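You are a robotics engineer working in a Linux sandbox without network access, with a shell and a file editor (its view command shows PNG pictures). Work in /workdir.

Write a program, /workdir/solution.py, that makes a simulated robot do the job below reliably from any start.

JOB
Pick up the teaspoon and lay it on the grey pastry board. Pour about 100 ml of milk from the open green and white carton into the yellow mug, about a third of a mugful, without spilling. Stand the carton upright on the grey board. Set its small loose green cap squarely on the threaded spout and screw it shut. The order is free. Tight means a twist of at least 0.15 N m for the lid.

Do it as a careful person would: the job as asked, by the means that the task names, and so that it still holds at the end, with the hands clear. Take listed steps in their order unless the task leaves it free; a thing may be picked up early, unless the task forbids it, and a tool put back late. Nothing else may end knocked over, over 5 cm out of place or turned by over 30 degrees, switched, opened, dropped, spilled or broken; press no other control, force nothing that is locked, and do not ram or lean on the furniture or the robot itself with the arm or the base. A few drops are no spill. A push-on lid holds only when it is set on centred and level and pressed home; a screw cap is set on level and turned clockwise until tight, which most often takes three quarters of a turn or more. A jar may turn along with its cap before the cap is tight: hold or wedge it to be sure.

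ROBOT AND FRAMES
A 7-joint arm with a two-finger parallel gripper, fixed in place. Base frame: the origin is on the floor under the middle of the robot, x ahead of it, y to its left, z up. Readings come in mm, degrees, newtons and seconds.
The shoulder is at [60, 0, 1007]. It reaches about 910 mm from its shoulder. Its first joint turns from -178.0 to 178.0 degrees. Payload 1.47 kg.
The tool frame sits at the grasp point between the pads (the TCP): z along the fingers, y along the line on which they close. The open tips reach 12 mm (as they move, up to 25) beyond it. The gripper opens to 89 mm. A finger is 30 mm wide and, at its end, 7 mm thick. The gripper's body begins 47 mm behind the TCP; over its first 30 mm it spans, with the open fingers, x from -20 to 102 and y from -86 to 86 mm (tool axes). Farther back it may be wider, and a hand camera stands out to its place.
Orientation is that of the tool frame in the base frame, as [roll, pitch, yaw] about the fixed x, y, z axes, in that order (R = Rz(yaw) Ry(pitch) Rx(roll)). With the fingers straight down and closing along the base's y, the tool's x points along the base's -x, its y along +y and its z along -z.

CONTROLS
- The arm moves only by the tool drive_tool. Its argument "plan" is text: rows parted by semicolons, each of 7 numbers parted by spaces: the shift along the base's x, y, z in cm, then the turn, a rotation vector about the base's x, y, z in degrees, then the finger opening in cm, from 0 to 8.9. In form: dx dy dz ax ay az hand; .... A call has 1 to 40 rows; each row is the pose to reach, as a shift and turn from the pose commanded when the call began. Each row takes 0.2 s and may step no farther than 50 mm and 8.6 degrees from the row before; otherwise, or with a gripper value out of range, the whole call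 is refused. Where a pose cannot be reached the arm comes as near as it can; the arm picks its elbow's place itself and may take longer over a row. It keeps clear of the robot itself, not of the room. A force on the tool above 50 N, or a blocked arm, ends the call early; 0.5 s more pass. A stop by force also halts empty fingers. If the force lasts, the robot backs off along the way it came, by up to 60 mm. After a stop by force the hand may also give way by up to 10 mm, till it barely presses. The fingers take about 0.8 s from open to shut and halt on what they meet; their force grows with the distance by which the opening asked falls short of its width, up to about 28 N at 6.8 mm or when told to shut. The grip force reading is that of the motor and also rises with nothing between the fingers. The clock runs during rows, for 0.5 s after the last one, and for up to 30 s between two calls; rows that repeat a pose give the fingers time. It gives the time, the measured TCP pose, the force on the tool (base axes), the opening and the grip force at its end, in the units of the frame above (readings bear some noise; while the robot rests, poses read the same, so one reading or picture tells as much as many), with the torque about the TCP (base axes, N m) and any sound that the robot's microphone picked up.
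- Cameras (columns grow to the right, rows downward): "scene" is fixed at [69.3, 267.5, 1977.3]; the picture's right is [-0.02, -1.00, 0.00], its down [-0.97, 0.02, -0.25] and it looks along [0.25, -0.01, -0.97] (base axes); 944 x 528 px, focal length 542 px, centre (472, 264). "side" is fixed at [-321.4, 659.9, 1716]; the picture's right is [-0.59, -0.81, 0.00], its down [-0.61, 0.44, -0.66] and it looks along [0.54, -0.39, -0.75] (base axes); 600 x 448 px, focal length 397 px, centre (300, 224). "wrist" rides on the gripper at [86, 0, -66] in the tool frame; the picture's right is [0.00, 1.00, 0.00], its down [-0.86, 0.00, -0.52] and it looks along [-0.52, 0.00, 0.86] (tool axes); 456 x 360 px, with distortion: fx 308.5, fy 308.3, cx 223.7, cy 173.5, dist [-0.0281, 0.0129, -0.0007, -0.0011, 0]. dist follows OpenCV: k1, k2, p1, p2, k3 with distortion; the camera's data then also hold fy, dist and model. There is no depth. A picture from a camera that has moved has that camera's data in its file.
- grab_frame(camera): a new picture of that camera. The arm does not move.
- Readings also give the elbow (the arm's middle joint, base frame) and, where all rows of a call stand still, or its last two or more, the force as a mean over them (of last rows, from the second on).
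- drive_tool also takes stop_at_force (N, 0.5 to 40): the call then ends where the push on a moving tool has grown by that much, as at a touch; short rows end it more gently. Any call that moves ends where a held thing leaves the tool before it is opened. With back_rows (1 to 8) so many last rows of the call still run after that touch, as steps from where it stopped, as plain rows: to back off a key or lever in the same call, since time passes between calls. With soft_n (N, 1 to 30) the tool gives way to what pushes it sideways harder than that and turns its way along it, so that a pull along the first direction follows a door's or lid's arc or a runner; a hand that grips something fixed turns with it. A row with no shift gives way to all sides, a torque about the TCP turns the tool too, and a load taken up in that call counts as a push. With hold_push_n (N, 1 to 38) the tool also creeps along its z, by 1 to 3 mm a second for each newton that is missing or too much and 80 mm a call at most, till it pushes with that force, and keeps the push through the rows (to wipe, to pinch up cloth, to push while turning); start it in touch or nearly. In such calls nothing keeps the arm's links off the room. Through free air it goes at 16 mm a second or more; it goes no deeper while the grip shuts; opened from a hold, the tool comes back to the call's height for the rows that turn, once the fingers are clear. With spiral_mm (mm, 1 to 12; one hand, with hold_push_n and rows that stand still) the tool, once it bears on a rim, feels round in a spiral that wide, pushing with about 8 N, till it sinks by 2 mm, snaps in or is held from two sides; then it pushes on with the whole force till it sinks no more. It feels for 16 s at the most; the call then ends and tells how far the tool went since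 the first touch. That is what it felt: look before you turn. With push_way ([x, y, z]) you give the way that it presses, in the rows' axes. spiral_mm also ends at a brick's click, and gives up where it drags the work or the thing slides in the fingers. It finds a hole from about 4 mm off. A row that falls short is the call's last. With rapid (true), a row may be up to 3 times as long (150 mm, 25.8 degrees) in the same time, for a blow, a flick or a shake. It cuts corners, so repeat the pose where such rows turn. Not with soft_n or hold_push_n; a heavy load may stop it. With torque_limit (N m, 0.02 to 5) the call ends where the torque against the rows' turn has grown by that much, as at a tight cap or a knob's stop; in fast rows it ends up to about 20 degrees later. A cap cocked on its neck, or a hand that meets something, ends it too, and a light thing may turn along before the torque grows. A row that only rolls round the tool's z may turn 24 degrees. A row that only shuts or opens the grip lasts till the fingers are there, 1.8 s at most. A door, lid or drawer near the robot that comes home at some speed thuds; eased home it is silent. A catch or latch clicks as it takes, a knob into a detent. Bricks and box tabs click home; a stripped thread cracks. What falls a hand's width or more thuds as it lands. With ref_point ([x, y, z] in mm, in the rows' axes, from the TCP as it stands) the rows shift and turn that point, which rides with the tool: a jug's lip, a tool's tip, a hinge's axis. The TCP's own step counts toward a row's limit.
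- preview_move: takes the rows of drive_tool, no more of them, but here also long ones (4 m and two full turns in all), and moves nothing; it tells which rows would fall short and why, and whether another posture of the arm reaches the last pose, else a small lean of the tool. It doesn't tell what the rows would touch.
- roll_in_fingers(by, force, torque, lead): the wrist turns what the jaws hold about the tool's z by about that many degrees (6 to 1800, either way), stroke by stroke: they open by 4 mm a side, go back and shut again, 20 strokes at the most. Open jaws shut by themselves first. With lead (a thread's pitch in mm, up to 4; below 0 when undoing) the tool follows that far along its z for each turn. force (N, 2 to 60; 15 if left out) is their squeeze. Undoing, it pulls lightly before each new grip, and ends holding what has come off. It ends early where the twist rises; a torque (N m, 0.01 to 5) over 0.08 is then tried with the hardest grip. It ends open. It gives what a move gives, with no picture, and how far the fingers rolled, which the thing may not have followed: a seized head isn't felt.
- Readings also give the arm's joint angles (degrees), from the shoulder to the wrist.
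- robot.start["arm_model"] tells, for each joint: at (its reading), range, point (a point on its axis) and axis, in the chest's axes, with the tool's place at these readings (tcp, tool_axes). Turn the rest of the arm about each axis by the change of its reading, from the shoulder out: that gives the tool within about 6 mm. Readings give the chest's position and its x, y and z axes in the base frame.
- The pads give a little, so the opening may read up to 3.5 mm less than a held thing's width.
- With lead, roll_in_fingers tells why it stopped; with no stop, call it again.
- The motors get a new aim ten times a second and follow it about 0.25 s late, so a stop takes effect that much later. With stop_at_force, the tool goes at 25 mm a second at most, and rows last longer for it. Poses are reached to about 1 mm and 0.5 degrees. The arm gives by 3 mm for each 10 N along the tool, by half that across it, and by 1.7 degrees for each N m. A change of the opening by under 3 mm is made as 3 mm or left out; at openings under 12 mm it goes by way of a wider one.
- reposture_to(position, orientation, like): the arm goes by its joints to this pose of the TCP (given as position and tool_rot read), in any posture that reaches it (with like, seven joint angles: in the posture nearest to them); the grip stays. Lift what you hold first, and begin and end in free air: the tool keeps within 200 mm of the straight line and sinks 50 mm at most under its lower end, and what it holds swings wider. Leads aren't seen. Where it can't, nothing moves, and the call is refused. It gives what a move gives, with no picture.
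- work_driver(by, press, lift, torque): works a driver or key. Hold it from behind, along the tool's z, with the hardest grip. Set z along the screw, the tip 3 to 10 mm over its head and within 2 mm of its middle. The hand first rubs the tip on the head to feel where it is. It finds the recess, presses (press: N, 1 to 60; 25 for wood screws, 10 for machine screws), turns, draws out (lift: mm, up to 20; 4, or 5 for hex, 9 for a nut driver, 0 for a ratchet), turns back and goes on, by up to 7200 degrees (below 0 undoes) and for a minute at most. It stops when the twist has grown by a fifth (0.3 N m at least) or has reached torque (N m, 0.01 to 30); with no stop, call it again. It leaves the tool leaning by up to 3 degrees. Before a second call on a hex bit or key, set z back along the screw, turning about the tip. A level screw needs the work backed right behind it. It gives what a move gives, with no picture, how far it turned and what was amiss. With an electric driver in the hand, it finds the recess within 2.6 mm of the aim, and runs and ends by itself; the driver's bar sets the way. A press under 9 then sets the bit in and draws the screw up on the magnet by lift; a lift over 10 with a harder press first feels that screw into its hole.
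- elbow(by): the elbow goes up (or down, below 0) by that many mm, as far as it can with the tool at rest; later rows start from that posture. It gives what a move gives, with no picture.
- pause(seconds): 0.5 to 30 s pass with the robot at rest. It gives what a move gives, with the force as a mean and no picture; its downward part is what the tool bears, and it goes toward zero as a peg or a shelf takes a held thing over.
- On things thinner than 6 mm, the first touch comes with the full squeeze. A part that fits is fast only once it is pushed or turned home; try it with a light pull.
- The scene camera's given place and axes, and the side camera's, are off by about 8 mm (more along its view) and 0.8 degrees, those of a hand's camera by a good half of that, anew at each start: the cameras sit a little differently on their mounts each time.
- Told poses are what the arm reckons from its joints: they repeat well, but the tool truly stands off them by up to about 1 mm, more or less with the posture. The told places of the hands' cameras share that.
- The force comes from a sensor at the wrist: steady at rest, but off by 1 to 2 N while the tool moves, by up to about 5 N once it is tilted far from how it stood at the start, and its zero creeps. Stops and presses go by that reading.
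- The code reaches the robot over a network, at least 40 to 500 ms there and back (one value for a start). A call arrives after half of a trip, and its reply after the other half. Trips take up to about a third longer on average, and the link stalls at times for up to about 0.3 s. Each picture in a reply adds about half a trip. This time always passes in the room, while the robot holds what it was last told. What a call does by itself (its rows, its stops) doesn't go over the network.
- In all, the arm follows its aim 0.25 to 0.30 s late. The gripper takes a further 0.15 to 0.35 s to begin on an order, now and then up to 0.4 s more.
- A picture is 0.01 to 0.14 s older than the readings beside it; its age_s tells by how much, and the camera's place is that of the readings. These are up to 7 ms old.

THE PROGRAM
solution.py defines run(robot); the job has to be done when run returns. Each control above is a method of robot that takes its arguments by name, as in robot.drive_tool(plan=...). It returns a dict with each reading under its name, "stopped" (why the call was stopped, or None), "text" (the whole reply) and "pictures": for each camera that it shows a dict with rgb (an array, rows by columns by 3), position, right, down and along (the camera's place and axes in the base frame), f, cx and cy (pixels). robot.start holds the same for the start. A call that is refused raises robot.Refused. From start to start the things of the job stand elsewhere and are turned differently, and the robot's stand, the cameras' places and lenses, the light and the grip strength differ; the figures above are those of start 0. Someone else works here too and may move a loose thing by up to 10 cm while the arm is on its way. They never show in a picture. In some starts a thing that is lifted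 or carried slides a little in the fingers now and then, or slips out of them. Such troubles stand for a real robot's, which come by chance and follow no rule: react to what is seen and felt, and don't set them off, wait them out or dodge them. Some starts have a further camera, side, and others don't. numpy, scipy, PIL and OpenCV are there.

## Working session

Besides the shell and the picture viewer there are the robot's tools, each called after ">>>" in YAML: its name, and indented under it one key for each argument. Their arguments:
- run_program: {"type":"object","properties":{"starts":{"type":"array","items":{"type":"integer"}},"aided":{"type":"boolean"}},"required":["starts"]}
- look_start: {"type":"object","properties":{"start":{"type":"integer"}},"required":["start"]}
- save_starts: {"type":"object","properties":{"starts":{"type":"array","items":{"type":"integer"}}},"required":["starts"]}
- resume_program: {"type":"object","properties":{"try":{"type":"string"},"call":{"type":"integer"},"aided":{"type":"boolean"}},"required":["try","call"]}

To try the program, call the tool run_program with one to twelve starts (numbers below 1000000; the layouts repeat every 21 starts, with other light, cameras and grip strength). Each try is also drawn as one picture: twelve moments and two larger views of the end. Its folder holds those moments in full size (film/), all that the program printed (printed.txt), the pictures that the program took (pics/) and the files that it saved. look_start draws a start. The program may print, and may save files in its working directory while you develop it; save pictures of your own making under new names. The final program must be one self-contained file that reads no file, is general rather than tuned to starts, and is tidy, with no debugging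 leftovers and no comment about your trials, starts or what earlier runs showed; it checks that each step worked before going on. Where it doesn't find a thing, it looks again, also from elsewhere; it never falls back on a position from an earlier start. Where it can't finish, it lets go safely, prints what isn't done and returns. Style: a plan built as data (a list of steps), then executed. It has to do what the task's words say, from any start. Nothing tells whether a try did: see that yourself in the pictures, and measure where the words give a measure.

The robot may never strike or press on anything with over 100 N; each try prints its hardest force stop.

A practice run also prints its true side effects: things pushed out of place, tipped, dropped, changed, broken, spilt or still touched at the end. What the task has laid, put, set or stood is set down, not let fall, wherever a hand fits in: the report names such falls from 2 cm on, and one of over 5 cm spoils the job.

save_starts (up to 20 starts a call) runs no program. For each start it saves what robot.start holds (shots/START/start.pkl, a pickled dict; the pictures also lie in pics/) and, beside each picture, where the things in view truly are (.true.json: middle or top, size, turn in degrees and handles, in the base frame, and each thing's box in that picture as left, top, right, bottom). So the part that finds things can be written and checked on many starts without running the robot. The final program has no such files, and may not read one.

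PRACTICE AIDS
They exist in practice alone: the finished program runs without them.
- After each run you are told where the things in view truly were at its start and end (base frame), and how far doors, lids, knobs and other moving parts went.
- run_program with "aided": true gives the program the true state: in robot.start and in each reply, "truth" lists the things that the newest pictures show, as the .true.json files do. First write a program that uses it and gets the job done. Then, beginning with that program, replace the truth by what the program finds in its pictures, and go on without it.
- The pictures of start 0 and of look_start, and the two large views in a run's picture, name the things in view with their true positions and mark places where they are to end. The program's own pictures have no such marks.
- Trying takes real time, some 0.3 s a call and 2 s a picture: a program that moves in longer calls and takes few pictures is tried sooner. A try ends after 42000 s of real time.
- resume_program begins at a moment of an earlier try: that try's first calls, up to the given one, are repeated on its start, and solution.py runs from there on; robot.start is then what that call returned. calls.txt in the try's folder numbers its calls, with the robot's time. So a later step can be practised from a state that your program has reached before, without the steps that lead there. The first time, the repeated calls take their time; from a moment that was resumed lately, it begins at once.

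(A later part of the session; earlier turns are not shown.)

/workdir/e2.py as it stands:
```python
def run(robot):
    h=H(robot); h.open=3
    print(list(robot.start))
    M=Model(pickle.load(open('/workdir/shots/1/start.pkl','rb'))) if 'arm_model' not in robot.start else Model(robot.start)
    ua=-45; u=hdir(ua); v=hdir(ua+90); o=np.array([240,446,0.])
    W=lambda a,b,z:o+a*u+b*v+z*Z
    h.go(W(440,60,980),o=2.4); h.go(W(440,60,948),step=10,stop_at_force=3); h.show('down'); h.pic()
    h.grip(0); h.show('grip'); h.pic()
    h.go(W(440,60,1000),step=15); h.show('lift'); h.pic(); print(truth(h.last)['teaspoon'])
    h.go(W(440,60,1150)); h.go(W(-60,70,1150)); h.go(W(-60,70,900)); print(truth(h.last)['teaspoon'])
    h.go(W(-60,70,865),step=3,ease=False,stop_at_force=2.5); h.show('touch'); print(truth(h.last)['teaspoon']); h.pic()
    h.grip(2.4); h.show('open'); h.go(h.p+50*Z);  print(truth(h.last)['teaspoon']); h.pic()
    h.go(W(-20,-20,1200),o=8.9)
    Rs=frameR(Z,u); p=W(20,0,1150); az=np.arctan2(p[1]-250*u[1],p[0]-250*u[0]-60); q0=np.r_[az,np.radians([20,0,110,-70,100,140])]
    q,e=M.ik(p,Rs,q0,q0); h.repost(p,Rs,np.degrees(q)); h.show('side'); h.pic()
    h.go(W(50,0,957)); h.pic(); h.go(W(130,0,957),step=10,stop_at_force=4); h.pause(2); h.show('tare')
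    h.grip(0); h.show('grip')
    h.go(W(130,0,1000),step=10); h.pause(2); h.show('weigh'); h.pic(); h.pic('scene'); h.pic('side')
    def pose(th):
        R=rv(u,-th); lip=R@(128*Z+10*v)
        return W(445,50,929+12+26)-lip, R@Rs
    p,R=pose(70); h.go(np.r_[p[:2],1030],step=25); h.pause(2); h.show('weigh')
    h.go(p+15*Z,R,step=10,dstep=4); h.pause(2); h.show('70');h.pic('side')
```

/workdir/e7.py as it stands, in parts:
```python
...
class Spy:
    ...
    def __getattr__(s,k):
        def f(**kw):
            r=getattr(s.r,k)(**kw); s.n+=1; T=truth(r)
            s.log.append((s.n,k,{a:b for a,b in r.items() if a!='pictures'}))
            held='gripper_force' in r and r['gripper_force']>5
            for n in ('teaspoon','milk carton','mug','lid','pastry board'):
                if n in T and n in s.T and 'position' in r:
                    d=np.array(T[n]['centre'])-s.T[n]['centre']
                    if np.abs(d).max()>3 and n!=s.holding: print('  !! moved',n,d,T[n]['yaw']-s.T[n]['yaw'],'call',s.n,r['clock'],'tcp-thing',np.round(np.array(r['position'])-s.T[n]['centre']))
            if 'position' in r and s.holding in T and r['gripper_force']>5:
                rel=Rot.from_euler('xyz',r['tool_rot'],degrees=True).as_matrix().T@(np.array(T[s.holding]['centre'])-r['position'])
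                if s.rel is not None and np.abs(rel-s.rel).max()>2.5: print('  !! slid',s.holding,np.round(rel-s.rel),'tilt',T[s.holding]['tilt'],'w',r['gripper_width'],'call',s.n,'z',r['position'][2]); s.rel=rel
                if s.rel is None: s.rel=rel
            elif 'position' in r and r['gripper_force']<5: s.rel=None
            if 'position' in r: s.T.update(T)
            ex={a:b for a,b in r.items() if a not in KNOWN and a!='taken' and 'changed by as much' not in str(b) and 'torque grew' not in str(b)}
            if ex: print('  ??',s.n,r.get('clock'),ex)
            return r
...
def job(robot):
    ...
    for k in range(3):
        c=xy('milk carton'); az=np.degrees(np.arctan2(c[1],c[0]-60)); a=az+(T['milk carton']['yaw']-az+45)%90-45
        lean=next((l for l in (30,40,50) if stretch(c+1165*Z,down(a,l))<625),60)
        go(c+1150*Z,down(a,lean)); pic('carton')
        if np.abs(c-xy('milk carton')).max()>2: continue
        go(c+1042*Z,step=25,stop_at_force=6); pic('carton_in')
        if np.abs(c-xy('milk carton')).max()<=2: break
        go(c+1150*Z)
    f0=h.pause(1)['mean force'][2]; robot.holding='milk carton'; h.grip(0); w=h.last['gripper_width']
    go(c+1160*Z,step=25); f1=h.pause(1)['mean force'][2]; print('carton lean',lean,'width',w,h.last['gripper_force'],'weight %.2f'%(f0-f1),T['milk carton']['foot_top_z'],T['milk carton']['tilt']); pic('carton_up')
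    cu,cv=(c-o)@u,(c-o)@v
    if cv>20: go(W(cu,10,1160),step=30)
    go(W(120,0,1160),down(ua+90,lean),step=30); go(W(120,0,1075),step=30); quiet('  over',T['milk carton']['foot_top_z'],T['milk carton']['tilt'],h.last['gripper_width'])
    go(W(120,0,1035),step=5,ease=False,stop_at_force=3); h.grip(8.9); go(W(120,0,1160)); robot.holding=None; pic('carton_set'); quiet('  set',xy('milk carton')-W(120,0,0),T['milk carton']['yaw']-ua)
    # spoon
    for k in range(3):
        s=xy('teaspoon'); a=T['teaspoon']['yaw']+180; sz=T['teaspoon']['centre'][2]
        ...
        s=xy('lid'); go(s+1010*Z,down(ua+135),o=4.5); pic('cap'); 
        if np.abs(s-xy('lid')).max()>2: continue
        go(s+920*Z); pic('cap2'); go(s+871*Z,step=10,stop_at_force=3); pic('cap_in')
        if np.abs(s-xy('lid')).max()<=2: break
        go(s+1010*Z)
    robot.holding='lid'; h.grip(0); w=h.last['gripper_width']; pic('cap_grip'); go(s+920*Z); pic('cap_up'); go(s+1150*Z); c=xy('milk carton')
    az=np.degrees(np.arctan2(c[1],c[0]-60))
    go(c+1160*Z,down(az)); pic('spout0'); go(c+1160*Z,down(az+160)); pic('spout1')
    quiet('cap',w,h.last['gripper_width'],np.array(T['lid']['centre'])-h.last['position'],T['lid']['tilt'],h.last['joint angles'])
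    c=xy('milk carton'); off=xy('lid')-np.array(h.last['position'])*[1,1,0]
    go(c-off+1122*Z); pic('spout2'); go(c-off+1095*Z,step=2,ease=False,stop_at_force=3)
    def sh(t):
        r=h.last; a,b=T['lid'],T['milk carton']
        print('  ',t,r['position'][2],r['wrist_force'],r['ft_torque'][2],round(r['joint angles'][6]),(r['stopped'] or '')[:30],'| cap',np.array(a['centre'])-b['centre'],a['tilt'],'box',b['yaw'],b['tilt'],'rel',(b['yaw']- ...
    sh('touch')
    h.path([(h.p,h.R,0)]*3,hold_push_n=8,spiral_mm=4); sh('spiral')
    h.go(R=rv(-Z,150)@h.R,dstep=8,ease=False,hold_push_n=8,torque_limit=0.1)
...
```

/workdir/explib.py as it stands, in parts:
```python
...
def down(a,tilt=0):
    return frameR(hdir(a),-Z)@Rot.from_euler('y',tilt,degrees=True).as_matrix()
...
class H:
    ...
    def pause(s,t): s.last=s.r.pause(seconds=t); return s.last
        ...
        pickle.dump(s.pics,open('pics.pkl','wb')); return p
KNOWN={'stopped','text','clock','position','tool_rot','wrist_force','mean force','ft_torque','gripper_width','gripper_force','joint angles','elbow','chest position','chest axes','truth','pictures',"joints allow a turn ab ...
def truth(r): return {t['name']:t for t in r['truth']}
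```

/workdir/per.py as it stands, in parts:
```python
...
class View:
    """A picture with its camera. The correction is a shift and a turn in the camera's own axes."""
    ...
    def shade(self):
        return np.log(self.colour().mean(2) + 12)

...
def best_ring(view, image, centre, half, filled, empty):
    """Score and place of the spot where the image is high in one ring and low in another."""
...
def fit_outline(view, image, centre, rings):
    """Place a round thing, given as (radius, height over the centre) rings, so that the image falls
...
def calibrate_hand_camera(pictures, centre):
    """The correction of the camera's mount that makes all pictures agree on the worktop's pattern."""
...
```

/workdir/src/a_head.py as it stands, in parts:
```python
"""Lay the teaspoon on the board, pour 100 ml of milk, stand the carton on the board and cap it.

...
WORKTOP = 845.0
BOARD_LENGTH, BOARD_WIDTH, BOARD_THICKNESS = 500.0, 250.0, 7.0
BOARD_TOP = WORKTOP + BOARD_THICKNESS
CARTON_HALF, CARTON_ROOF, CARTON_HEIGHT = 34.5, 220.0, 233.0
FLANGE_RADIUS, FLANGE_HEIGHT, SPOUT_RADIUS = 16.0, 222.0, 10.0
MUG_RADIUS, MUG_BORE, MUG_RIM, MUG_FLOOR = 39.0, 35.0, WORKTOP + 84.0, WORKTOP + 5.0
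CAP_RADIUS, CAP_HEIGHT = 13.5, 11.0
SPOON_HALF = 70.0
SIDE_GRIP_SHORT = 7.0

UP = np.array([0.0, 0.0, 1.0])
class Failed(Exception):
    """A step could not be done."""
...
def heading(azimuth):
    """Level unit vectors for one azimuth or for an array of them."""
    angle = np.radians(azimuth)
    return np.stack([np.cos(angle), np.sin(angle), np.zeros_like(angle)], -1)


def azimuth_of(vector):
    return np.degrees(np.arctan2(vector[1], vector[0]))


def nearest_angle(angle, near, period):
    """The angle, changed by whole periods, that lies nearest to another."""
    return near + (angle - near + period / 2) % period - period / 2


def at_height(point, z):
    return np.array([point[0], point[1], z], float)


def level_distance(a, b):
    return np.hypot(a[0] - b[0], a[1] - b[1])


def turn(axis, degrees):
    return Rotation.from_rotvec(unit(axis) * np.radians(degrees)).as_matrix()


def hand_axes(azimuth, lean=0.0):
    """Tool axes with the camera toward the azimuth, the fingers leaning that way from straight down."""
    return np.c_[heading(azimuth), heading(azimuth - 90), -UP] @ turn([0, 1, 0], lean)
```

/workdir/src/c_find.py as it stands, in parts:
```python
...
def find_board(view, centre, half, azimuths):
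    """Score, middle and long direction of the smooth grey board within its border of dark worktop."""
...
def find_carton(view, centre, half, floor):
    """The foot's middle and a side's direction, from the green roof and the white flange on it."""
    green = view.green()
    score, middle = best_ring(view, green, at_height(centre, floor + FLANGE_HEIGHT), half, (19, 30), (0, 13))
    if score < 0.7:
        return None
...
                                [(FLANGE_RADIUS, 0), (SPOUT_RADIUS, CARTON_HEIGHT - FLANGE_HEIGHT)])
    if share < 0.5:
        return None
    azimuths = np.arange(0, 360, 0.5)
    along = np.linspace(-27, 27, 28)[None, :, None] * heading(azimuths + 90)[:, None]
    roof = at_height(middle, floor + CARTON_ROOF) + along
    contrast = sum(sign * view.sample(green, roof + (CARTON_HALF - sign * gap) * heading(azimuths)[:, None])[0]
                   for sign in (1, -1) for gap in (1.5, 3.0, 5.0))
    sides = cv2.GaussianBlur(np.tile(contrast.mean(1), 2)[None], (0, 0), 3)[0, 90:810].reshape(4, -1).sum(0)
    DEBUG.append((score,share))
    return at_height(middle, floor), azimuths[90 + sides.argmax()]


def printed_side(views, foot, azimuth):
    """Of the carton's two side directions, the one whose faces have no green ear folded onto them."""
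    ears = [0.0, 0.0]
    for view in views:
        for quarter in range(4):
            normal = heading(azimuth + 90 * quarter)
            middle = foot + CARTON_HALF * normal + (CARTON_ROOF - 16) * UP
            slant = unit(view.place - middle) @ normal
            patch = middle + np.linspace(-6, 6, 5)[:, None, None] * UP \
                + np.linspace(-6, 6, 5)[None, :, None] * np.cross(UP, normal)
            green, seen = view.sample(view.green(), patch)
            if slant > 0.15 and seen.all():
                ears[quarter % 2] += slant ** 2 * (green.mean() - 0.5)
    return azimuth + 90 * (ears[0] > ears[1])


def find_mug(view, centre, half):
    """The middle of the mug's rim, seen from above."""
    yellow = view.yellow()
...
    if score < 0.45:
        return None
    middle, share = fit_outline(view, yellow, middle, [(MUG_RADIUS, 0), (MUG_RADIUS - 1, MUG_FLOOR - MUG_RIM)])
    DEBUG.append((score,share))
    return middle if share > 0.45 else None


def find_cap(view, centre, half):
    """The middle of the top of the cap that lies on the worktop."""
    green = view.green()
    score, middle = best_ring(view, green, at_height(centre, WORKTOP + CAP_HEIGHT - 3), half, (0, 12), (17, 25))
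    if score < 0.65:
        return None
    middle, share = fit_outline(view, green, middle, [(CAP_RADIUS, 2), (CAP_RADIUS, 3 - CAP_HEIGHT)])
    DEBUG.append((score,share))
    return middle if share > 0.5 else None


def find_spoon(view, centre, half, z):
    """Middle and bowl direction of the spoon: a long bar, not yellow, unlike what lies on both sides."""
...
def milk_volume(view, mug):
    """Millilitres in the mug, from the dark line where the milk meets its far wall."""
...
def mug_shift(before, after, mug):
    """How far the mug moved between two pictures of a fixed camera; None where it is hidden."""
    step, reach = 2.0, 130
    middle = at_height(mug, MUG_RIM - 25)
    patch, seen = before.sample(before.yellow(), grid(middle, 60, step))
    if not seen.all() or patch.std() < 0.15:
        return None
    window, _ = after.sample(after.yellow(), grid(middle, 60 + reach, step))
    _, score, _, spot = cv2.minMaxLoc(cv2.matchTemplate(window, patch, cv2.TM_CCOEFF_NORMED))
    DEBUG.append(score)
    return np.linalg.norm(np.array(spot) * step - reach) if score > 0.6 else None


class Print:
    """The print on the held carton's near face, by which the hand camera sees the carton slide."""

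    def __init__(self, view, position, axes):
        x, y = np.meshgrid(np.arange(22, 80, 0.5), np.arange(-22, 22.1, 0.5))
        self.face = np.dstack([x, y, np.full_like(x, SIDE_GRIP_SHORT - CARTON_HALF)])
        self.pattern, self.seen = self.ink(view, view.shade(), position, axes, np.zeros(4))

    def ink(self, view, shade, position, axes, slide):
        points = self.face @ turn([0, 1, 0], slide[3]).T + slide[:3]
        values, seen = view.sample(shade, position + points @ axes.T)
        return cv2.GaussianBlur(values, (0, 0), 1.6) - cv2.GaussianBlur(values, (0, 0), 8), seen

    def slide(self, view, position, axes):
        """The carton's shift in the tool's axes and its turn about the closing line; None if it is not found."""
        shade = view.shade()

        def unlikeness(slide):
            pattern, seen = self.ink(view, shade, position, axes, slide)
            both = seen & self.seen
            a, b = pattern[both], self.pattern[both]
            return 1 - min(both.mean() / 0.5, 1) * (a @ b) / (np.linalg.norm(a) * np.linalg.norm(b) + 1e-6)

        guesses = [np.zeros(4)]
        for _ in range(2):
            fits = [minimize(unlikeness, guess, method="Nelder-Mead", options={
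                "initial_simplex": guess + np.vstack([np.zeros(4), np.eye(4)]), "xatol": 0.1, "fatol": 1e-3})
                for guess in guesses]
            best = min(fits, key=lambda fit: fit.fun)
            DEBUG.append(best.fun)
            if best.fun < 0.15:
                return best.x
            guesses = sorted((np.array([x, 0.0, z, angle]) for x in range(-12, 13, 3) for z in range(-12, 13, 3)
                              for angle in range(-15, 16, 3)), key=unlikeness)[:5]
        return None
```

```bash
cd /workdir; python3 - <<'E'
s=open('src/a_head.py').read()
s=s.replace("SIDE_GRIP_SHORT = 7.0\n","""
# The hand.
WRIST_LENGTH, WRIST_OFFSET, ARM_SPAN = 247.0, 76.0, 620.0
CAMERA_PLACE, CAMERA_SIGHT = np.array([86.0, 0.0, -66.0]), np.array([-0.5165, 0.0, 0.8563])
CAMERA_LEAN = 31.0              # leaning so far, the hand's camera looks straight down
TIP_REACH = 24.5                # the nearly shut fingertips beyond the tool's point
OPEN, SHUT = 89.0, 0.0
CARTON_OPENING = 61.0           # squeezes enough to hold the carton, and does not crush it
SPOON_OPENING, CAP_OPENING = 24.0, 45.0
TOP_GRIP_HEIGHT = 197.0         # over the carton's foot
SIDE_GRIP_HEIGHT, SIDE_GRIP_SHORT = 105.0, 7.0
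CLEAR_HEIGHT = WORKTOP + 305.0  # the fingers pass over the standing carton

# The job. Places are along and across the board, from its middle.
CARTON_PLACE, SPOON_PLACE = (150.0, -15.0), (-70.0, 10.0)
SIDE_GRIP_TURN = 20.0           # from the board's long direction
MILK_WANTED, MILK_LEAST = 100.0, 82.0
ML_PER_NEWTON, EMPTY_CARTON_WEIGHT = 99.0, 0.3
CAP_TORQUE, CAP_PRESS = 0.2, 25.0
""")
open('src/a_head.py','w').write(s)
s=open('src/c_find.py').read()
s=s.replace('''        guesses = [np.zeros(4)]
        for _ in range(2):''','''        guesses = [self.last]
        for good_enough in (0.03, 0.25):''').replace('''            if best.fun < 0.15:
                return best.x
            guesses = sorted(''','''            if best.fun < good_enough:
                self.last = best.x
                return best.x
            guesses = [best.x] + sorted(''').replace('''        self.pattern, self.seen = self.ink(view, view.shade(), position, axes, np.zeros(4))''','''        self.last = np.zeros(4)
        self.pattern, self.seen = self.ink(view, view.shade(), position, axes, self.last)''').replace("                              for angle in range(-15","                                         for angle in range(-15")
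s=s.replace('''def find_mug(view, centre, half):
    """The middle of the mug's rim, seen from above."""
    yellow = view.yellow()
    score, middle = best_ring(view, yellow, at_height(centre, MUG_RIM), half, (35, 39), (42, 48))
    if score < 0.45:
        return None
    middle, share = fit_outline(view, yellow, middle, ''','''def spot_mug(view, centre, half):
    """Roughly the middle of the mug's rim, seen from above."""
    score, middle = best_ring(view, view.yellow(), at_height(centre, MUG_RIM), half, (35, 39), (42, 48))
    DEBUG.append(score)
    return middle if score > 0.42 else None


def find_mug(view, centre, half):
    """The middle of the mug's rim, seen from above."""
    middle = spot_mug(view, centre, half)
    if middle is None:
        return None
    middle, share = fit_outline(view, view.yellow(), middle, ''').replace("    DEBUG.append((score,share))\n    return middle if share > 0.45","    DEBUG.append((DEBUG[-3],share))\n    return middle if share > 0.45")
s=s.replace('''def find_cap(view, centre, half):
    """The middle of the top of the cap that lies on the worktop."""''','''def find_cap(view, centre, half, floor):
    """The middle of the loose cap's foot."""''').replace("WORKTOP + CAP_HEIGHT - 3","floor + CAP_HEIGHT - 3").replace("    return middle if share > 0.5 else None","    return at_height(middle, floor) if share > 0.5 else None")
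open('src/c_find.py','w').write(s)
E
cat > src/d_arm.py <<'E'

# ---------------------------------------------------------------- the arm

def eased(count):
    return (1 - np.cos(np.linspace(0, np.pi, count + 1)[1:])) / 2


class Arm:
    """Moves in the base frame, each checked against the reading that it ends with."""

    def __init__(self, robot):
        self.robot = robot
        self.reading = robot.start
        self.opening = OPEN
        self.shoulder = np.add(robot.start["chest position"], robot.start["arm_model"]["point"][1])

    @property
    def position(self):
        return np.array(self.reading["position"], float)

    @property
    def axes(self):
        return Rotation.from_euler("xyz", self.reading["tool_rot"], degrees=True).as_matrix()

    @property
    def roll(self):
        """The last joint's angle; it grows as the hand, pointing down, turns clockwise."""
        return self.reading["joint angles"][6]

    @property
    def width(self):
        return self.reading["gripper_width"]

    def outward(self, point):
        return azimuth_of(point - self.shoulder)

    def within_reach(self, position, axes):
        wrist = position - WRIST_LENGTH * axes[:, 2] - self.shoulder
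        along = wrist @ axes[:, 2]
        return np.hypot(np.linalg.norm(wrist - along * axes[:, 2]) - WRIST_OFFSET, along) <= ARM_SPAN

    def pulled_in(self, position, axes):
        """The position, brought toward the shoulder as far as the arm needs to reach it."""
        inward = -heading(self.outward(position))
        trials = [position + distance * inward for distance in range(0, 300, 5)]
        return next((trial for trial in trials if self.within_reach(trial, axes)), position)

    def follow(self, poses, **options):
        """Drive through the poses, one a row. Returns why the arm stopped early, or None."""
        for first in range(0, len(poses), 40):
            position, axes = self.position, self.axes
            rows = [(*(place - position) / 10, *Rotation.from_matrix(turned @ axes.T).as_rotvec(degrees=True),
                     self.opening / 10) for place, turned in poses[first:first + 40]]
            plan = "; ".join(" ".join(f"{number:.3f}" for number in row) for row in rows)
            self.reading = self.robot.drive_tool(plan=plan, **options)
            if self.reading["stopped"]:
                return self.reading["stopped"]
        return None

    def line(self, position, axes, step, spin):
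        """Eased poses on a straight line; the hand turns the way round that its last joint allows."""
        start, start_axes = self.position, self.axes
        swing = nearest_angle(self.outward(position - WRIST_LENGTH * axes[:, 2])
                              - self.outward(start - WRIST_LENGTH * start_axes[:, 2]), 0, 360)
        yaw = nearest_angle(azimuth_of(axes[:, 1]) - azimuth_of(start_axes[:, 1]), self.roll + swing, 360)
        rest = Rotation.from_matrix((turn(UP, yaw) @ start_axes).T @ axes).as_rotvec()
        angle = abs(yaw) + np.degrees(np.linalg.norm(rest))
        count = int(np.pi / 2 * max(np.linalg.norm(position - start) / step, angle / spin)) + 1
        return [(start + share * (position - start),
                 turn(UP, share * yaw) @ start_axes @ Rotation.from_rotvec(share * rest).as_matrix())
                for share in eased(count)]

    def move(self, position, axes=None, step=45.0, spin=8.0, **options):
        axes = self.axes if axes is None else axes
        stop = self.follow(self.line(position, axes, step, spin), **options)
        turn_left = np.degrees(Rotation.from_matrix(self.axes.T @ axes).magnitude())
        if np.linalg.norm(self.position - position) > 8 or turn_left > 4:
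            raise Failed(f"the hand did not get where it was sent ({stop or 'out of reach'})")

    def rise(self, z):
        if self.position[2] < z:
            self.move(self.pulled_in(at_height(self.position, z), self.axes), step=35)

    def lower_to_touch(self, lowest, step, force):
        """Go straight down until something is felt. Returns whether it was."""
        start = self.position
        heights = np.linspace(start[2], lowest, max(int((start[2] - lowest) / step), 0) + 2)[1:]
        return self.follow([(at_height(start, z), self.axes) for z in heights], stop_at_force=force) is not None

    def hold_still(self, rows, **options):
        return self.follow([(self.position, self.axes)] * rows, **options)

    def grip(self, opening):
        self.opening = opening
        self.hold_still(2)

    def twist(self, degrees, spin, **options):
        """Turn clockwise about the vertical. Returns how far the hand went and whether the torque ended it."""
        before = self.roll
        angles = np.linspace(0, degrees, int(np.ceil(abs(degrees) / spin)) + 1)[1:]
        stop = self.follow([(self.position, turn(-UP, angle) @ self.axes) for angle in angles], **options)
        return self.roll - before, "torque" in (stop or "")

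    def weigh(self, seconds=1.0):
        """The downward load on the hand; only its changes mean anything."""
        self.reading = self.robot.pause(seconds=seconds)
        return -self.reading["mean force"][2]

    def unfold(self, position, axes):
        """Go to the pose by the joints, into the plain elbow-up posture."""
        outward = self.outward(position)
        roll = nearest_angle(outward - azimuth_of(axes[:, 1]) - 90, 0, 360)
        try:
            self.reading = self.robot.reposture_to(
                position=position.tolist(), like=[outward, 0, 0, 100, 0, 75, roll],
                orientation=Rotation.from_matrix(axes).as_euler("xyz", degrees=True).tolist())
        except self.robot.Refused:
            self.move(position, axes)

    def picture(self, camera="wrist"):
        return self.robot.grab_frame(camera=camera)["pictures"][camera]

E
cat > src/e_job.py <<'E'

# ---------------------------------------------------------------- the job

# Views of the worktop: the point looked at (along, across), the distance, the hand's turn and its lean.
SURVEY = [((400, 20), 480, 90, 31), ((420, 190), 500, 90, 45), ((400, 0), 450, 0, 15), ((400, 30), 450, 170, 5)]
SEARCH = SURVEY + [((330, -40), 520, 90, 31), ((480, 40), 520, 60, 35), ((170, 0), 500, 90, 31),
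                   ((-100, 0), 500, 90, 31)]


class Job:
    """What is known of the scene, and the steps that change it. A step that fails may be run again."""

    def __init__(self, robot):
        self.robot = robot
        self.arm = Arm(robot)
        self.correction = np.zeros(6)
        self.worktop_pictures = []
        self.board = self.along = None
        self.carton = self.printed = self.mug = self.spoon = self.cap = None
        self.carton_weights = []
        self.milk = 0.0
        self.cap_turned = None
        self.put_back = None

    # ---- places and looking

    def place(self, along, across, z):
        return at_height(self.board + along * heading(self.along) + across * heading(self.along + 90), z)

    def on_site(self, point):
        return np.array([(point - self.board) @ heading(self.along + angle) for angle in (0, 90)])

    def on_board(self, point, margin=0.0):
        return (np.abs(self.on_site(point)) < np.array([BOARD_LENGTH, BOARD_WIDTH]) / 2 - margin).all()

    def floor_at(self, point):
        return BOARD_TOP if self.on_board(point) else WORKTOP

    def view(self):
        return View(self.arm.picture(), self.correction)

    def camera_pose(self, target, distance, azimuth, lean):
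        axes = hand_axes(azimuth, lean)
        return self.arm.pulled_in(target - axes @ (distance * CAMERA_SIGHT + CAMERA_PLACE), axes), axes

    def travel(self, position, axes, step=45.0):
        """Go to a pose; a long way leads over everything that stands on the worktop."""
        if level_distance(position, self.arm.position) > 90:
            self.arm.rise(CLEAR_HEIGHT)
            if position[2] < CLEAR_HEIGHT:
                self.arm.move(self.arm.pulled_in(at_height(position, CLEAR_HEIGHT), axes), axes, step)
        self.arm.move(position, axes, step)

    def look(self, target, distance, azimuth=None, lean=CAMERA_LEAN, keep=False):
        """Aim the hand's camera at the target. Kept pictures serve to calibrate it."""
        azimuth = self.arm.outward(target) if azimuth is None else azimuth
        self.travel(*self.camera_pose(target, distance, azimuth, lean))
        picture = self.arm.picture()
        if keep:
            self.worktop_pictures.append(picture)
        return View(picture, self.correction)

    def search(self, name, finder):
        """Look from one place after another until the finder, given a view and its aim, has a result."""
        for spot, distance, hand_turn, lean in SEARCH:
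            target = self.place(*spot, WORKTOP)
            found = finder(self.look(target, distance, self.along + hand_turn, lean), target)
            if found is not None:
                return found
        raise Failed(f"the {name} is nowhere in sight")

    def calibrate(self):
        correction = calibrate_hand_camera(self.worktop_pictures[-8:], self.place(370, 50, WORKTOP))
        if correction is None:
            raise Failed("the hand camera's pictures of the worktop do not agree")
        self.correction = correction

    def let_go(self):
        """Set down whatever is held and lift the hand clear."""
        put_back, self.put_back = self.put_back, None
        if put_back:
            put_back()
        self.arm.rise(CLEAR_HEIGHT)

    def set_down(self, expected, step, force):
        """Lower the held thing until it stands. A touch felt too high up has to come a second time."""
        touched = np.inf
        for _ in range(4):
            if not self.arm.lower_to_touch(expected - 16, step, force):
                return
            height = self.arm.position[2]
            if height < expected + 6 or height > touched - 4:
                return
            touched = height

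    # ---- the board and the first survey

    def overviews(self):
        yield from (View(self.robot.start["pictures"][name]) for name in self.fixed_cameras())
        for azimuth in (0, 40, 80, -40, -80):
            target = at_height(self.arm.shoulder + 450 * heading(azimuth), WORKTOP)
            self.arm.unfold(*self.camera_pose(target, 560, azimuth, CAMERA_LEAN))
            yield self.view()

    def fixed_cameras(self):
        return [name for name in ("scene", "side") if name in self.robot.start["pictures"]]

    def locate_board(self):
        self.arm.rise(WORKTOP + 435)
        for view in self.overviews():
            score, middle, along = find_board(view, self.arm.shoulder + 250 * heading(0), 600, range(0, 180, 5))
            if score < 0.6:
                continue
            along = nearest_angle(along, self.arm.outward(middle) - 90, 180)
            self.arm.unfold(*self.camera_pose(middle + 40 * heading(along), 520, along + 90, CAMERA_LEAN))
            picture = self.arm.picture()
            score, middle, along = find_board(View(picture), middle, 100, along + np.arange(-10, 11))
            if score > 1.1:
                self.board, self.along, self.worktop_pictures = middle, along, [picture]
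                return
        raise Failed("the board is nowhere in sight")

    def survey(self):
        del self.worktop_pictures[1:]
        for spot, distance, hand_turn, lean in SURVEY:
            self.look(self.place(*spot, WORKTOP), distance, self.along + hand_turn, lean, keep=True)
        self.calibrate()
        views = [View(picture, self.correction) for picture in self.worktop_pictures]
        _, self.board, self.along = find_board(views[0], self.board, 30, self.along + np.arange(-4, 5))
        middle = self.place(400, 50, WORKTOP)
        for view in views[1:]:
            self.carton = self.carton or find_carton(view, middle, 280, WORKTOP)
            self.mug = find_mug(view, middle, 280) if self.mug is None else self.mug
            self.cap = find_cap(view, middle, 280, WORKTOP) if self.cap is None else self.cap
        if self.carton:
            self.printed = printed_side(views, *self.carton)

    # ---- the carton, from above

    def hover_over_carton(self):
        """Hold the open hand over the carton, squared to it, and see that it is there."""
        self.arm.opening = OPEN
        for _ in range(5):
            self.carton = self.carton or self.search(
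                "carton", lambda view, target: find_carton(view, target, 300, WORKTOP))
            foot, side = self.carton
            azimuth = nearest_angle(side, self.arm.outward(foot), 90)
            hover = at_height(foot, CLEAR_HEIGHT)
            lean = next((angle for angle in (30, 40, 50)
                         if self.arm.within_reach(hover + 10 * UP, hand_axes(azimuth, angle))), 60)
            self.travel(hover, hand_axes(azimuth, lean))
            self.carton = find_carton(self.view(), foot, 130, self.floor_at(foot))
            if self.carton and level_distance(self.carton[0], foot) < 10:
                return self.carton[0], nearest_angle(self.carton[1], azimuth, 90), lean
        raise Failed("the carton cannot be made out from above")

    def carton_is_placed(self):
        foot, side = self.carton
        return (level_distance(foot, self.place(*CARTON_PLACE, 0)) < 35
                and abs(nearest_angle(side - self.along - SIDE_GRIP_TURN, 0, 90)) < 15)

    def stand_carton(self):
        """Take the carton by its top and stand it on the board, a printed face toward the later side grip."""
        arm = self.arm
        foot, azimuth, lean = self.hover_over_carton()
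        if self.carton_is_placed():
            return
        axes = hand_axes(azimuth, lean)
        arm.move(at_height(foot, CLEAR_HEIGHT), axes)
        self.put_back = lambda: self.release_carton_top(None)
        arm.move(foot + TOP_GRIP_HEIGHT * UP, step=12, stop_at_force=6)
        empty = arm.weigh()
        self.put_back = lambda: self.release_carton_top(self.floor_at(arm.position))
        arm.grip(CARTON_OPENING)
        arm.move(arm.position + 60 * UP, step=15)
        weight = arm.weigh() - empty
        if weight < 1.5:
            self.put_back = lambda: self.release_carton_top(None)
            raise Failed("the carton did not come up")
        self.carton_weights.append(weight)

        carrying = WORKTOP + 355
        goal = self.place(*CARTON_PLACE, carrying)
        faces_print = self.printed is None or abs(nearest_angle(self.printed - azimuth, 0, 180)) < 45
        goal_azimuth = self.along + SIDE_GRIP_TURN + (0 if faces_print else 90)
        self.carton, self.printed = None, self.along + SIDE_GRIP_TURN
        arm.move(at_height(foot, CLEAR_HEIGHT), step=25)
        arm.move(arm.pulled_in(at_height(foot, carrying), axes), step=25)
        along, across = self.on_site(arm.position)
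        if across > 10:
            arm.move(self.place(along, 0, carrying), step=30)
        arm.move(goal, hand_axes(goal_azimuth, lean), step=30, spin=6)
        self.let_go()
        self.carton = at_height(goal, BOARD_TOP), goal_azimuth
        self.hover_over_carton()
        if not self.carton_is_placed():
            raise Failed("the carton does not stand where it should")

    def release_carton_top(self, floor):
        if floor is not None:
            standing = floor + TOP_GRIP_HEIGHT
            self.arm.move(at_height(self.arm.position, min(self.arm.position[2], standing + 40)), step=25)
            self.set_down(standing, 4, 3)
        self.arm.grip(OPEN)

    # ---- the spoon

    def look_into_mug(self):
        """Measure the mug from straight above, and return that view."""
        for _ in range(4):
            if self.mug is None:
                self.mug = self.search("mug", lambda view, target: find_mug(view, target, 300))
            expected = self.mug
            view = self.look(expected, 190, keep=True)
            self.mug = find_mug(view, expected, 130)
            if self.mug is not None and level_distance(self.mug, expected) < 15:
                return view
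            self.worktop_pictures.pop()
        raise Failed("the mug cannot be made out from above")

    def sight_spoon(self, near, half):
        """The spoon that lies flat near this point, seen from straight above."""
        z = self.floor_at(near) + 5
        beside_carton = self.carton and level_distance(near, self.carton[0]) < 190
        return find_spoon(self.look(at_height(near, z), 410 if beside_carton else 220), near, half, z)

    def spoon_is_laid(self):
        middle, direction = self.spoon
        return middle[2] < MUG_RIM and all(
            self.on_board(middle + end * heading(direction)) for end in (-SPOON_HALF, SPOON_HALF))

    def stray_spoon(self, view, target):
        found = find_spoon(view, target, 220, WORKTOP + 5)
        return found and self.sight_spoon(found[0], 25)

    def lay_spoon(self):
        arm = self.arm
        self.spoon = find_spoon(self.look_into_mug(), self.mug, 50, MUG_RIM + 7)
        on_mug = self.spoon is not None
        if not on_mug:
            self.spoon = self.sight_spoon(self.place(*SPOON_PLACE, 0), 80) or self.search("spoon", self.stray_spoon)
            if self.spoon_is_laid():
                return
        middle, direction = self.spoon
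        axes = hand_axes(nearest_angle(direction, self.along + 150, 180))
        arm.opening = SPOON_OPENING
        if on_mug:
            shift = np.clip((self.mug - middle) @ heading(direction), -20, 20)
            grasp = at_height(middle + shift * heading(direction), MUG_RIM + TIP_REACH - 2.5)
            self.travel(grasp + 70 * UP, axes)
            seen = spot_mug(self.view(), self.mug, 40)
            if seen is None or level_distance(seen, self.mug) > 6:
                raise Failed("the mug is no longer where it was")
        else:
            grasp = at_height(middle, self.floor_at(middle) + TIP_REACH + 1)
            self.travel(grasp + 70 * UP, axes)
        arm.move(grasp + 25 * UP)
        arm.move(grasp, step=6, stop_at_force=3)
        self.put_back = lambda: self.release_small(grasp[2], SPOON_OPENING)
        arm.grip(SHUT)
        self.lift_small("spoon", 3, 14, SPOON_OPENING)

        laid = self.place(*SPOON_PLACE, BOARD_TOP + TIP_REACH)
        self.put_back = lambda: self.release_small(laid[2], SPOON_OPENING, laid)
        self.travel(laid + 45 * UP, hand_axes(self.along + 180), step=35)
        self.let_go()
        self.check_spoon(laid, 60)

    def check_spoon(self, near, half):
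        found = self.sight_spoon(near, half)
        self.spoon = found or self.spoon
        if not (found and self.spoon_is_laid()):
            raise Failed("the spoon does not lie on the board")

    def lift_small(self, name, least, most, opening):
        """Lift the spoon or the cap a little, if the fingers' opening shows that they hold it."""
        for lift in (0, 45):
            if lift:
                self.arm.follow(self.arm.line(self.arm.position + lift * UP, self.arm.axes, 12, 8))
            if not least < self.arm.width < most:
                if self.arm.width < least:
                    self.put_back = lambda: self.arm.grip(opening)
                raise Failed(f"the {name} is not in the fingers")

    def release_small(self, height, opening, place=None):
        if self.arm.width > 2:
            if place is not None:
                self.travel(at_height(place, height + 25), self.arm.axes, step=35)
            self.set_down(height, 2.5, 2.5)
        self.arm.grip(opening)

    # ---- the milk

    def pour_milk(self):
        if self.milk >= MILK_LEAST:
            return
        if find_spoon(self.look_into_mug(), self.mug, 30, MUG_RIM + 7) and self.milk == 0:
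            self.lay_spoon()
            self.look_into_mug()
        self.calibrate()
        self.mug = find_mug(View(self.worktop_pictures[-1], self.correction), self.mug, 15)
        if self.mug is None:
            raise Failed("the mug cannot be made out from above")
        self.stand_carton()
        before = self.milk
        by_flow, by_weight = Pour(self).run(MILK_WANTED - before)
        self.let_go()
        self.look_into_mug()
        by_level = milk_volume(self.look(self.mug, 150, lean=12), self.mug)
        if by_level is not None:
            self.milk = np.median([before + by_flow, before + by_weight, by_level])
        print(f"milk in the mug: about {self.milk:.0f} ml")
        DEBUG.append(('milk',by_flow,by_weight,by_level))
        if self.milk < MILK_LEAST:
            raise Failed("there is too little milk in the mug")

    # ---- the cap

    def centre_from_both_sides(self, point, z, roll, finder):
        """The mean of two sightings half a turn apart, which is free of the camera's errors.
        The hand ends over the point with its last joint at the given angle."""
        sightings = []
        for wanted in (roll - 180 * np.sign(roll), roll):
            self.arm.move(at_height(point, z), turn(UP, self.arm.roll - wanted) @ self.upright_axes())
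            found = finder(self.view())
            if found is None or level_distance(found, point) > 12:
                return None
            sightings.append(found)
        return np.mean(sightings, 0) if level_distance(*sightings) < 6 else None

    def upright_axes(self):
        return hand_axes(azimuth_of(self.arm.axes[:, 1]) + 90)

    def free_azimuth(self, point):
        """The hand's direction, at a low grip, that keeps its body farthest from the mug and the carton."""
        obstacles = [(self.mug, MUG_RADIUS), (self.mug + 45 * heading(self.along), 15), (self.carton[0], 50)]

        def clearance(azimuth):
            gaps = []
            for middle, radius in obstacles:
                x, y = ((middle - point) @ heading(azimuth + angle) for angle in (0, 90))
                gaps.append(np.hypot(max(-40 - x, x - 105, 0), max(abs(y) - 70, 0)) - radius)
            return min(*gaps, 30)

        outward = self.arm.outward(point)
        return max((outward + sign * angle for angle in range(30, 151, 10) for sign in (1, -1)), key=clearance)

    def pick_up_cap(self):
        arm = self.arm
        arm.opening = CAP_OPENING
        if self.cap is None:
            self.cap = self.search("cap", lambda view, target: find_cap(view, target, 260, WORKTOP))
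        expected = self.cap
        floor = self.floor_at(expected)
        beside_carton = level_distance(expected, self.carton[0]) < 170
        self.cap = find_cap(self.look(at_height(expected, floor), 410 if beside_carton else 260), expected, 130, floor)
        if self.cap is None:
            raise Failed("the cap is no longer where it was")
        azimuth = self.free_azimuth(self.cap)
        if beside_carton:
            self.travel(at_height(self.cap, CLEAR_HEIGHT), hand_axes(azimuth))
        else:
            self.travel(at_height(self.cap, floor + 125), hand_axes(azimuth))
            self.cap = self.centre_from_both_sides(
                self.cap, floor + 125, arm.roll, lambda view: find_cap(view, arm.position, 60, floor))
            if self.cap is None:
                raise Failed("the cap is no longer where it was")
        grasp = at_height(self.cap, floor + TIP_REACH + 1.5)
        arm.move(grasp + 45 * UP)
        seen = find_cap(self.view(), grasp, 40, floor)
        if seen is None or level_distance(seen, grasp) > 4:
            raise Failed("the cap is no longer where it was")
        arm.move(grasp + 15 * UP)
        arm.move(grasp, step=4, stop_at_force=3)
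        self.put_back = lambda: self.release_small(grasp[2], CAP_OPENING, grasp)
        arm.grip(SHUT)
        self.lift_small("cap", 23, 30, CAP_OPENING)

    def set_cap_on(self):
        arm = self.arm
        if self.cap_turned is not None:
            return
        self.hover_over_carton()
        if not self.on_board(self.carton[0], 50):
            self.stand_carton()
        self.pick_up_cap()
        foot = self.spout_foot()
        seated = foot[2] + CARTON_HEIGHT + TIP_REACH - 3
        arm.move(at_height(foot, seated + 18), self.upright_axes(), step=20)
        if not (23 < arm.width < 30 and arm.lower_to_touch(seated - 12, 2, 3)):
            raise Failed("the cap did not meet the spout")
        arm.hold_still(3, hold_push_n=8, spiral_mm=4)
        turned, _ = arm.twist(150, 8, hold_push_n=8, torque_limit=0.1)
        self.cap_turned, self.carton = turned, (at_height(arm.position, foot[2]), self.carton[1])
        self.put_back = lambda: arm.grip(CAP_OPENING)
        self.let_go()

    def spout_foot(self):
        """With the cap in hand, find the carton's axis and wind the hand back for screwing."""
        def finder(view):
            found = find_carton(view, self.arm.position, 130, BOARD_TOP)
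            self.carton = found or self.carton
            return found and found[0]

        for _ in range(3):
            foot = self.carton[0]
            self.travel(at_height(foot, CLEAR_HEIGHT + 5), hand_axes(self.arm.outward(foot) - 20), step=35)
            foot = self.centre_from_both_sides(foot, CLEAR_HEIGHT + 5, -155, finder)
            if foot is not None:
                return foot
        raise Failed("the spout cannot be made out")

    def tighten_cap(self):
        """Grip the cap anew, clear of the carton, and turn it while pressing the carton onto the board."""
        arm = self.arm
        press, reseated = CAP_PRESS, False
        for _ in range(6):
            self.grip_cap_on_spout()
            arm.hold_still(6, hold_push_n=press)
            turned, stopped = arm.twist(200, 5, hold_push_n=press, torque_limit=CAP_TORQUE)
            self.cap_turned += turned
            tight = stopped or abs(arm.reading["ft_torque"][2]) > 0.17
            if tight and self.cap_turned < 190 and not reseated:
                arm.twist(-self.cap_turned - 30, 8, hold_push_n=press / 2)
                arm.hold_still(3, hold_push_n=8, spiral_mm=4)
                self.cap_turned, reseated, tight = 0.0, True, False
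            if self.cap_turned > 450:
                press = CAP_PRESS + 7
            self.let_go()
            if tight:
                return
        raise Failed("the cap does not come tight")

    def sight_capped_carton(self):
        foot = self.carton[0]
        self.arm.opening = CAP_OPENING
        view = self.look(foot + CARTON_HEIGHT * UP, 170)
        if find_carton(view, foot, 130, foot[2]):
            self.cap_turned = self.cap = None
            raise Failed("the cap is not on the spout")
        found = find_capped_carton(view, foot, 130, foot[2])
        if found is None:
            raise Failed("the capped carton cannot be made out")
        if level_distance(found, foot) > 3:
            self.carton = found, self.carton[1]

    def grip_cap_on_spout(self):
        arm = self.arm
        self.sight_capped_carton()
        foot = self.carton[0]
        grasp = foot + (CARTON_HEIGHT + TIP_REACH - 4.5) * UP
        arm.move(grasp + 35 * UP, hand_axes(arm.outward(foot) + 100))
        self.put_back = lambda: arm.grip(CAP_OPENING)
        arm.move(grasp, step=8, stop_at_force=4)
        arm.grip(SHUT)
        if not 23 < arm.width < 30:
            raise Failed("the cap is not in the fingers")

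    def screw_cap(self):
        self.set_cap_on()
        self.tighten_cap()

    def check_all(self):
        try:
            self.check_spoon(self.spoon[0], 110)
        except Failed:
            self.lay_spoon()
        self.sight_capped_carton()
        if not self.on_board(self.carton[0], 35):
            raise Failed("the carton does not stand on the board")


class Pour:
    """One pour: the side grip, the tipping over the mug, and the way back."""

    def __init__(self, job):
        self.job, self.arm = job, job.arm
        self.foot, side = job.carton
        self.azimuth = nearest_angle(side, job.along + SIDE_GRIP_TURN, 90)
        self.slide = np.zeros(4)
        self.print = None
        self.tilt = 0.0

    def held(self, grip_point, axes):
        """The tool's pose that puts the carton's axis through the point, however it has slid in the fingers."""
        turned = axes @ turn([0, 1, 0], -self.slide[3])
        return grip_point - SIDE_GRIP_SHORT * axes[:, 2] - turned @ self.slide[:3], turned

    def standing(self, lift=0.0, back=0.0):
        point = self.foot + (SIDE_GRIP_HEIGHT + lift) * UP - back * heading(self.azimuth)
        return self.held(point, hand_axes(self.azimuth, 90))

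    def tipped(self, tilt, lift=0.0):
        """The lip a little short of the mug's middle, as low as the carton's underside allows."""
        across = heading(self.job.along + 90)
        tip = turn(heading(self.job.along), -tilt)
        lip = tip @ ((CARTON_HEIGHT - SIDE_GRIP_HEIGHT) * UP + SPOUT_RADIUS * across)
        underside = (np.linspace(0, CARTON_ROOF + 1, 50)[:, None] * UP - SIDE_GRIP_HEIGHT * UP
                     + CARTON_HALF * across) @ tip.T - lip
        short = 14.0
        floor = np.where(underside @ across - short > -MUG_RADIUS - 11, MUG_RIM + 7, WORKTOP + 25)
        lip_place = at_height(self.job.mug - short * across, np.max(floor - underside[:, 2]) + lift)
        return self.held(lip_place - lip, tip @ hand_axes(self.job.along, 90))

    def staged(self):
        return at_height(self.tipped(70)[0], WORKTOP + 185), self.held(self.foot, hand_axes(self.job.along, 90))[1]

    def track(self):
        slide = self.print.slide(self.job.view(), self.arm.position, self.arm.axes)
        if slide is None or np.abs(slide).max() > 16:
            raise Failed("the carton has slid too far in the fingers")
        moved, self.slide = np.abs(slide - self.slide).max() > 1.5, slide
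        return moved

    def tip_to(self, tilt, rows, wait=0):
        path = [self.tipped(self.tilt)] * wait + [self.tipped(self.tilt + share * (tilt - self.tilt))
                                                  for share in eased(rows)]
        self.tilt = tilt
        stop = self.arm.follow(path)
        if stop:
            raise Failed(f"the tipping was stopped ({stop})")

    def run(self, amount):
        """Pour so many ml. Returns the amount as measured during the flow, and as weighed afterwards."""
        job, arm = self.job, self.arm
        position, axes = self.standing(back=105)
        arm.move(at_height(position, CLEAR_HEIGHT), hand_axes(self.azimuth, 50))
        arm.move(position + 90 * UP, axes)
        arm.move(position)
        before = {name: View(arm.picture(name)) for name in job.fixed_cameras()}
        job.put_back = self.withdraw
        arm.move(self.standing(back=45)[0], step=25)
        arm.move(self.standing()[0], step=10, stop_at_force=5)
        empty = arm.weigh()
        arm.grip(CARTON_OPENING)
        self.print = Print(job.view(), arm.position, arm.axes)
        job.put_back = self.stand_again
        arm.move(self.standing(lift=45)[0], step=12)
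        full = arm.weigh()
        if full - empty < 1.2:
            raise Failed("the carton did not come up")
        self.track()
        job.carton_weights.append(full - empty)
        onset = self.onset(np.mean(job.carton_weights))

        arm.move(*self.staged(), step=25, spin=4)
        shifts = (mug_shift(view, View(arm.picture(name)), job.mug) for name, view in before.items())
        if next((shift for shift in shifts if shift is not None), 0) > 6:
            raise Failed("the mug has been moved")
        self.track()
        self.tilt = min(onset - 15, 72)
        arm.move(*self.tipped(self.tilt, lift=15), step=10, spin=5)
        self.track()
        arm.move(*self.tipped(self.tilt), step=6, spin=2)
        self.tip_to(onset - 7, 8)
        while self.track():
            self.tip_to(self.tilt, 3)
        job.carton_weights = []
        by_flow = self.flow(amount, onset)
        self.right_carton()
        return by_flow, (full - arm.weigh()) * ML_PER_NEWTON

    @staticmethod
    def onset(weight):
        """The tilt at which the milk reaches the lip, from the carton's shape."""
        milk = (weight - EMPTY_CARTON_WEIGHT) * ML_PER_NEWTON
        return np.interp(milk, [150, 340, 480, 640, 770, 835, 900], [97, 91, 86, 81, 76, 71, 61])

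    def flow(self, amount, onset):
        """Tip further whenever the stream thins. The force sensor shifts with every move, so the flow
        is read from the loss of weight during each hold and carried over the short moves between."""
        job, arm = self.job, self.arm
        before, earlier, tilt, rows = job.milk, 0.0, onset, 8
        while tilt < 125:
            self.tip_to(tilt, rows)
            began, readings = arm.reading["clock"] - 0.7, []
            while True:
                load = arm.weigh(0.5) * ML_PER_NEWTON
                readings.append((arm.reading["clock"], load))
                if len(readings) < 3:
                    continue
                clocks, loads = np.array(readings).T
                rate = -np.polyfit(clocks, loads, 1)[0]
                latest = -np.polyfit(clocks[-3:], loads[-3:], 1)[0]
                rate = rate if earlier > 0 or rate > 1.2 else 0.0
                poured = earlier + rate * (clocks[-1] - began)
                job.milk = before + poured
                wait = (amount - poured) / max(latest, 1.0) - 0.8
                DEBUG.append(('flow',tilt,clocks[-1],loads[-1],rate,latest,poured))
                if wait < 2:
                    wait = max(wait, 0)
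                    self.tip_to(tilt - 13, 4, wait=round(wait / 0.2))
                    job.milk += max(latest, 0) * (wait + 0.8)
                    return job.milk - before
                if latest < 6 or len(readings) > 8:
                    break
            earlier = poured + rate * 0.7
            tilt, rows = tilt + np.clip((min(10, 3 + (amount - poured) / 5) - latest) / 4.5, 0.6, 2.0), 4
        raise Failed("the carton has run dry")

    def right_carton(self):
        """From wherever the carton is, bring it upright over its place."""
        if self.tilt:
            if self.tilt > 78:
                self.tip_to(min(self.tilt - 5, 78), 4)
            self.arm.hold_still(3)
            self.arm.move(*self.staged(), step=10, spin=5)
            self.tilt = 0.0
        if level_distance(self.arm.position, self.foot) > 40:
            self.arm.move(self.standing(lift=73)[0], self.standing()[1], step=25, spin=4)
            self.arm.move(*self.standing(lift=45), step=15)

    def stand_again(self):
        self.right_carton()
        slide = self.print.slide(self.job.view(), self.arm.position, self.arm.axes)
        if slide is not None:
            self.slide = slide
            self.arm.move(*self.standing(lift=25), step=12, spin=3)
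        self.job.set_down(self.standing()[0][2], 4, 2.5)
        self.withdraw()

    def withdraw(self):
        arm = self.arm
        arm.grip(OPEN)
        backed = at_height(self.foot - 112 * heading(self.azimuth), arm.position[2])
        arm.move(arm.position - 60 * heading(self.azimuth), step=20)
        arm.move(at_height(backed, self.foot[2] + 195), hand_axes(self.azimuth, 90))
        arm.move(at_height(backed, CLEAR_HEIGHT), hand_axes(self.azimuth, 50))
        arm.move(at_height(self.foot, CLEAR_HEIGHT), hand_axes(self.azimuth + 45, CAMERA_LEAN))


# The steps in their order: what each does, the method that does it, and how often it may be tried.
PLAN = [
    ("find the board", Job.locate_board, 2),
    ("survey the worktop", Job.survey, 2),
    ("stand the carton on the board", Job.stand_carton, 5),
    ("lay the spoon on the board", Job.lay_spoon, 5),
    ("pour the milk", Job.pour_milk, 6),
    ("screw the cap on", Job.screw_cap, 6),
    ("check the result", Job.check_all, 2),
]


def carry_out(job, name, step, tries):
    """Run a step until it has worked. After each try, whatever is held is set down."""
    for _ in range(tries):
        worked = True
        for action in (step, Job.let_go):
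            try:
                action(job)
            except (Failed, job.robot.Refused) as trouble:
                print(f"{name}: {trouble}")
                worked = False
        if worked:
            return True
    return False


def run(robot):
    warnings.filterwarnings("ignore", message="Gimbal lock")
    job = Job(robot)
    for index, (name, step, tries) in enumerate(PLAN):
        if not carry_out(job, name, step, tries):
            print("not done: " + "; ".join(entry[0] for entry in PLAN[index:]))
            return
    print("all done")
E
python3 - <<'E'
s=open('/workdir/src/c_find.py').read()
a=s.index('def printed_side')
s=s[:a]+'''def find_capped_carton(view, centre, half, floor):
    """The foot's middle, from the thin ring of the flange that shows round the cap."""
    green = view.green()
    score, middle = best_ring(view, green, at_height(centre, floor + FLANGE_HEIGHT), half, (19, 31), (38, 48))
    if score < 0.6:
        return None
    middle, share = fit_outline(view, 1 - green, middle, [(FLANGE_RADIUS, 0)])
    DEBUG.append((score,share))
    return at_height(middle, floor) if share > 0.3 else None


'''+s[a:]
open('/workdir/src/c_find.py','w').write(s)
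E
```

```text
(no output)
```

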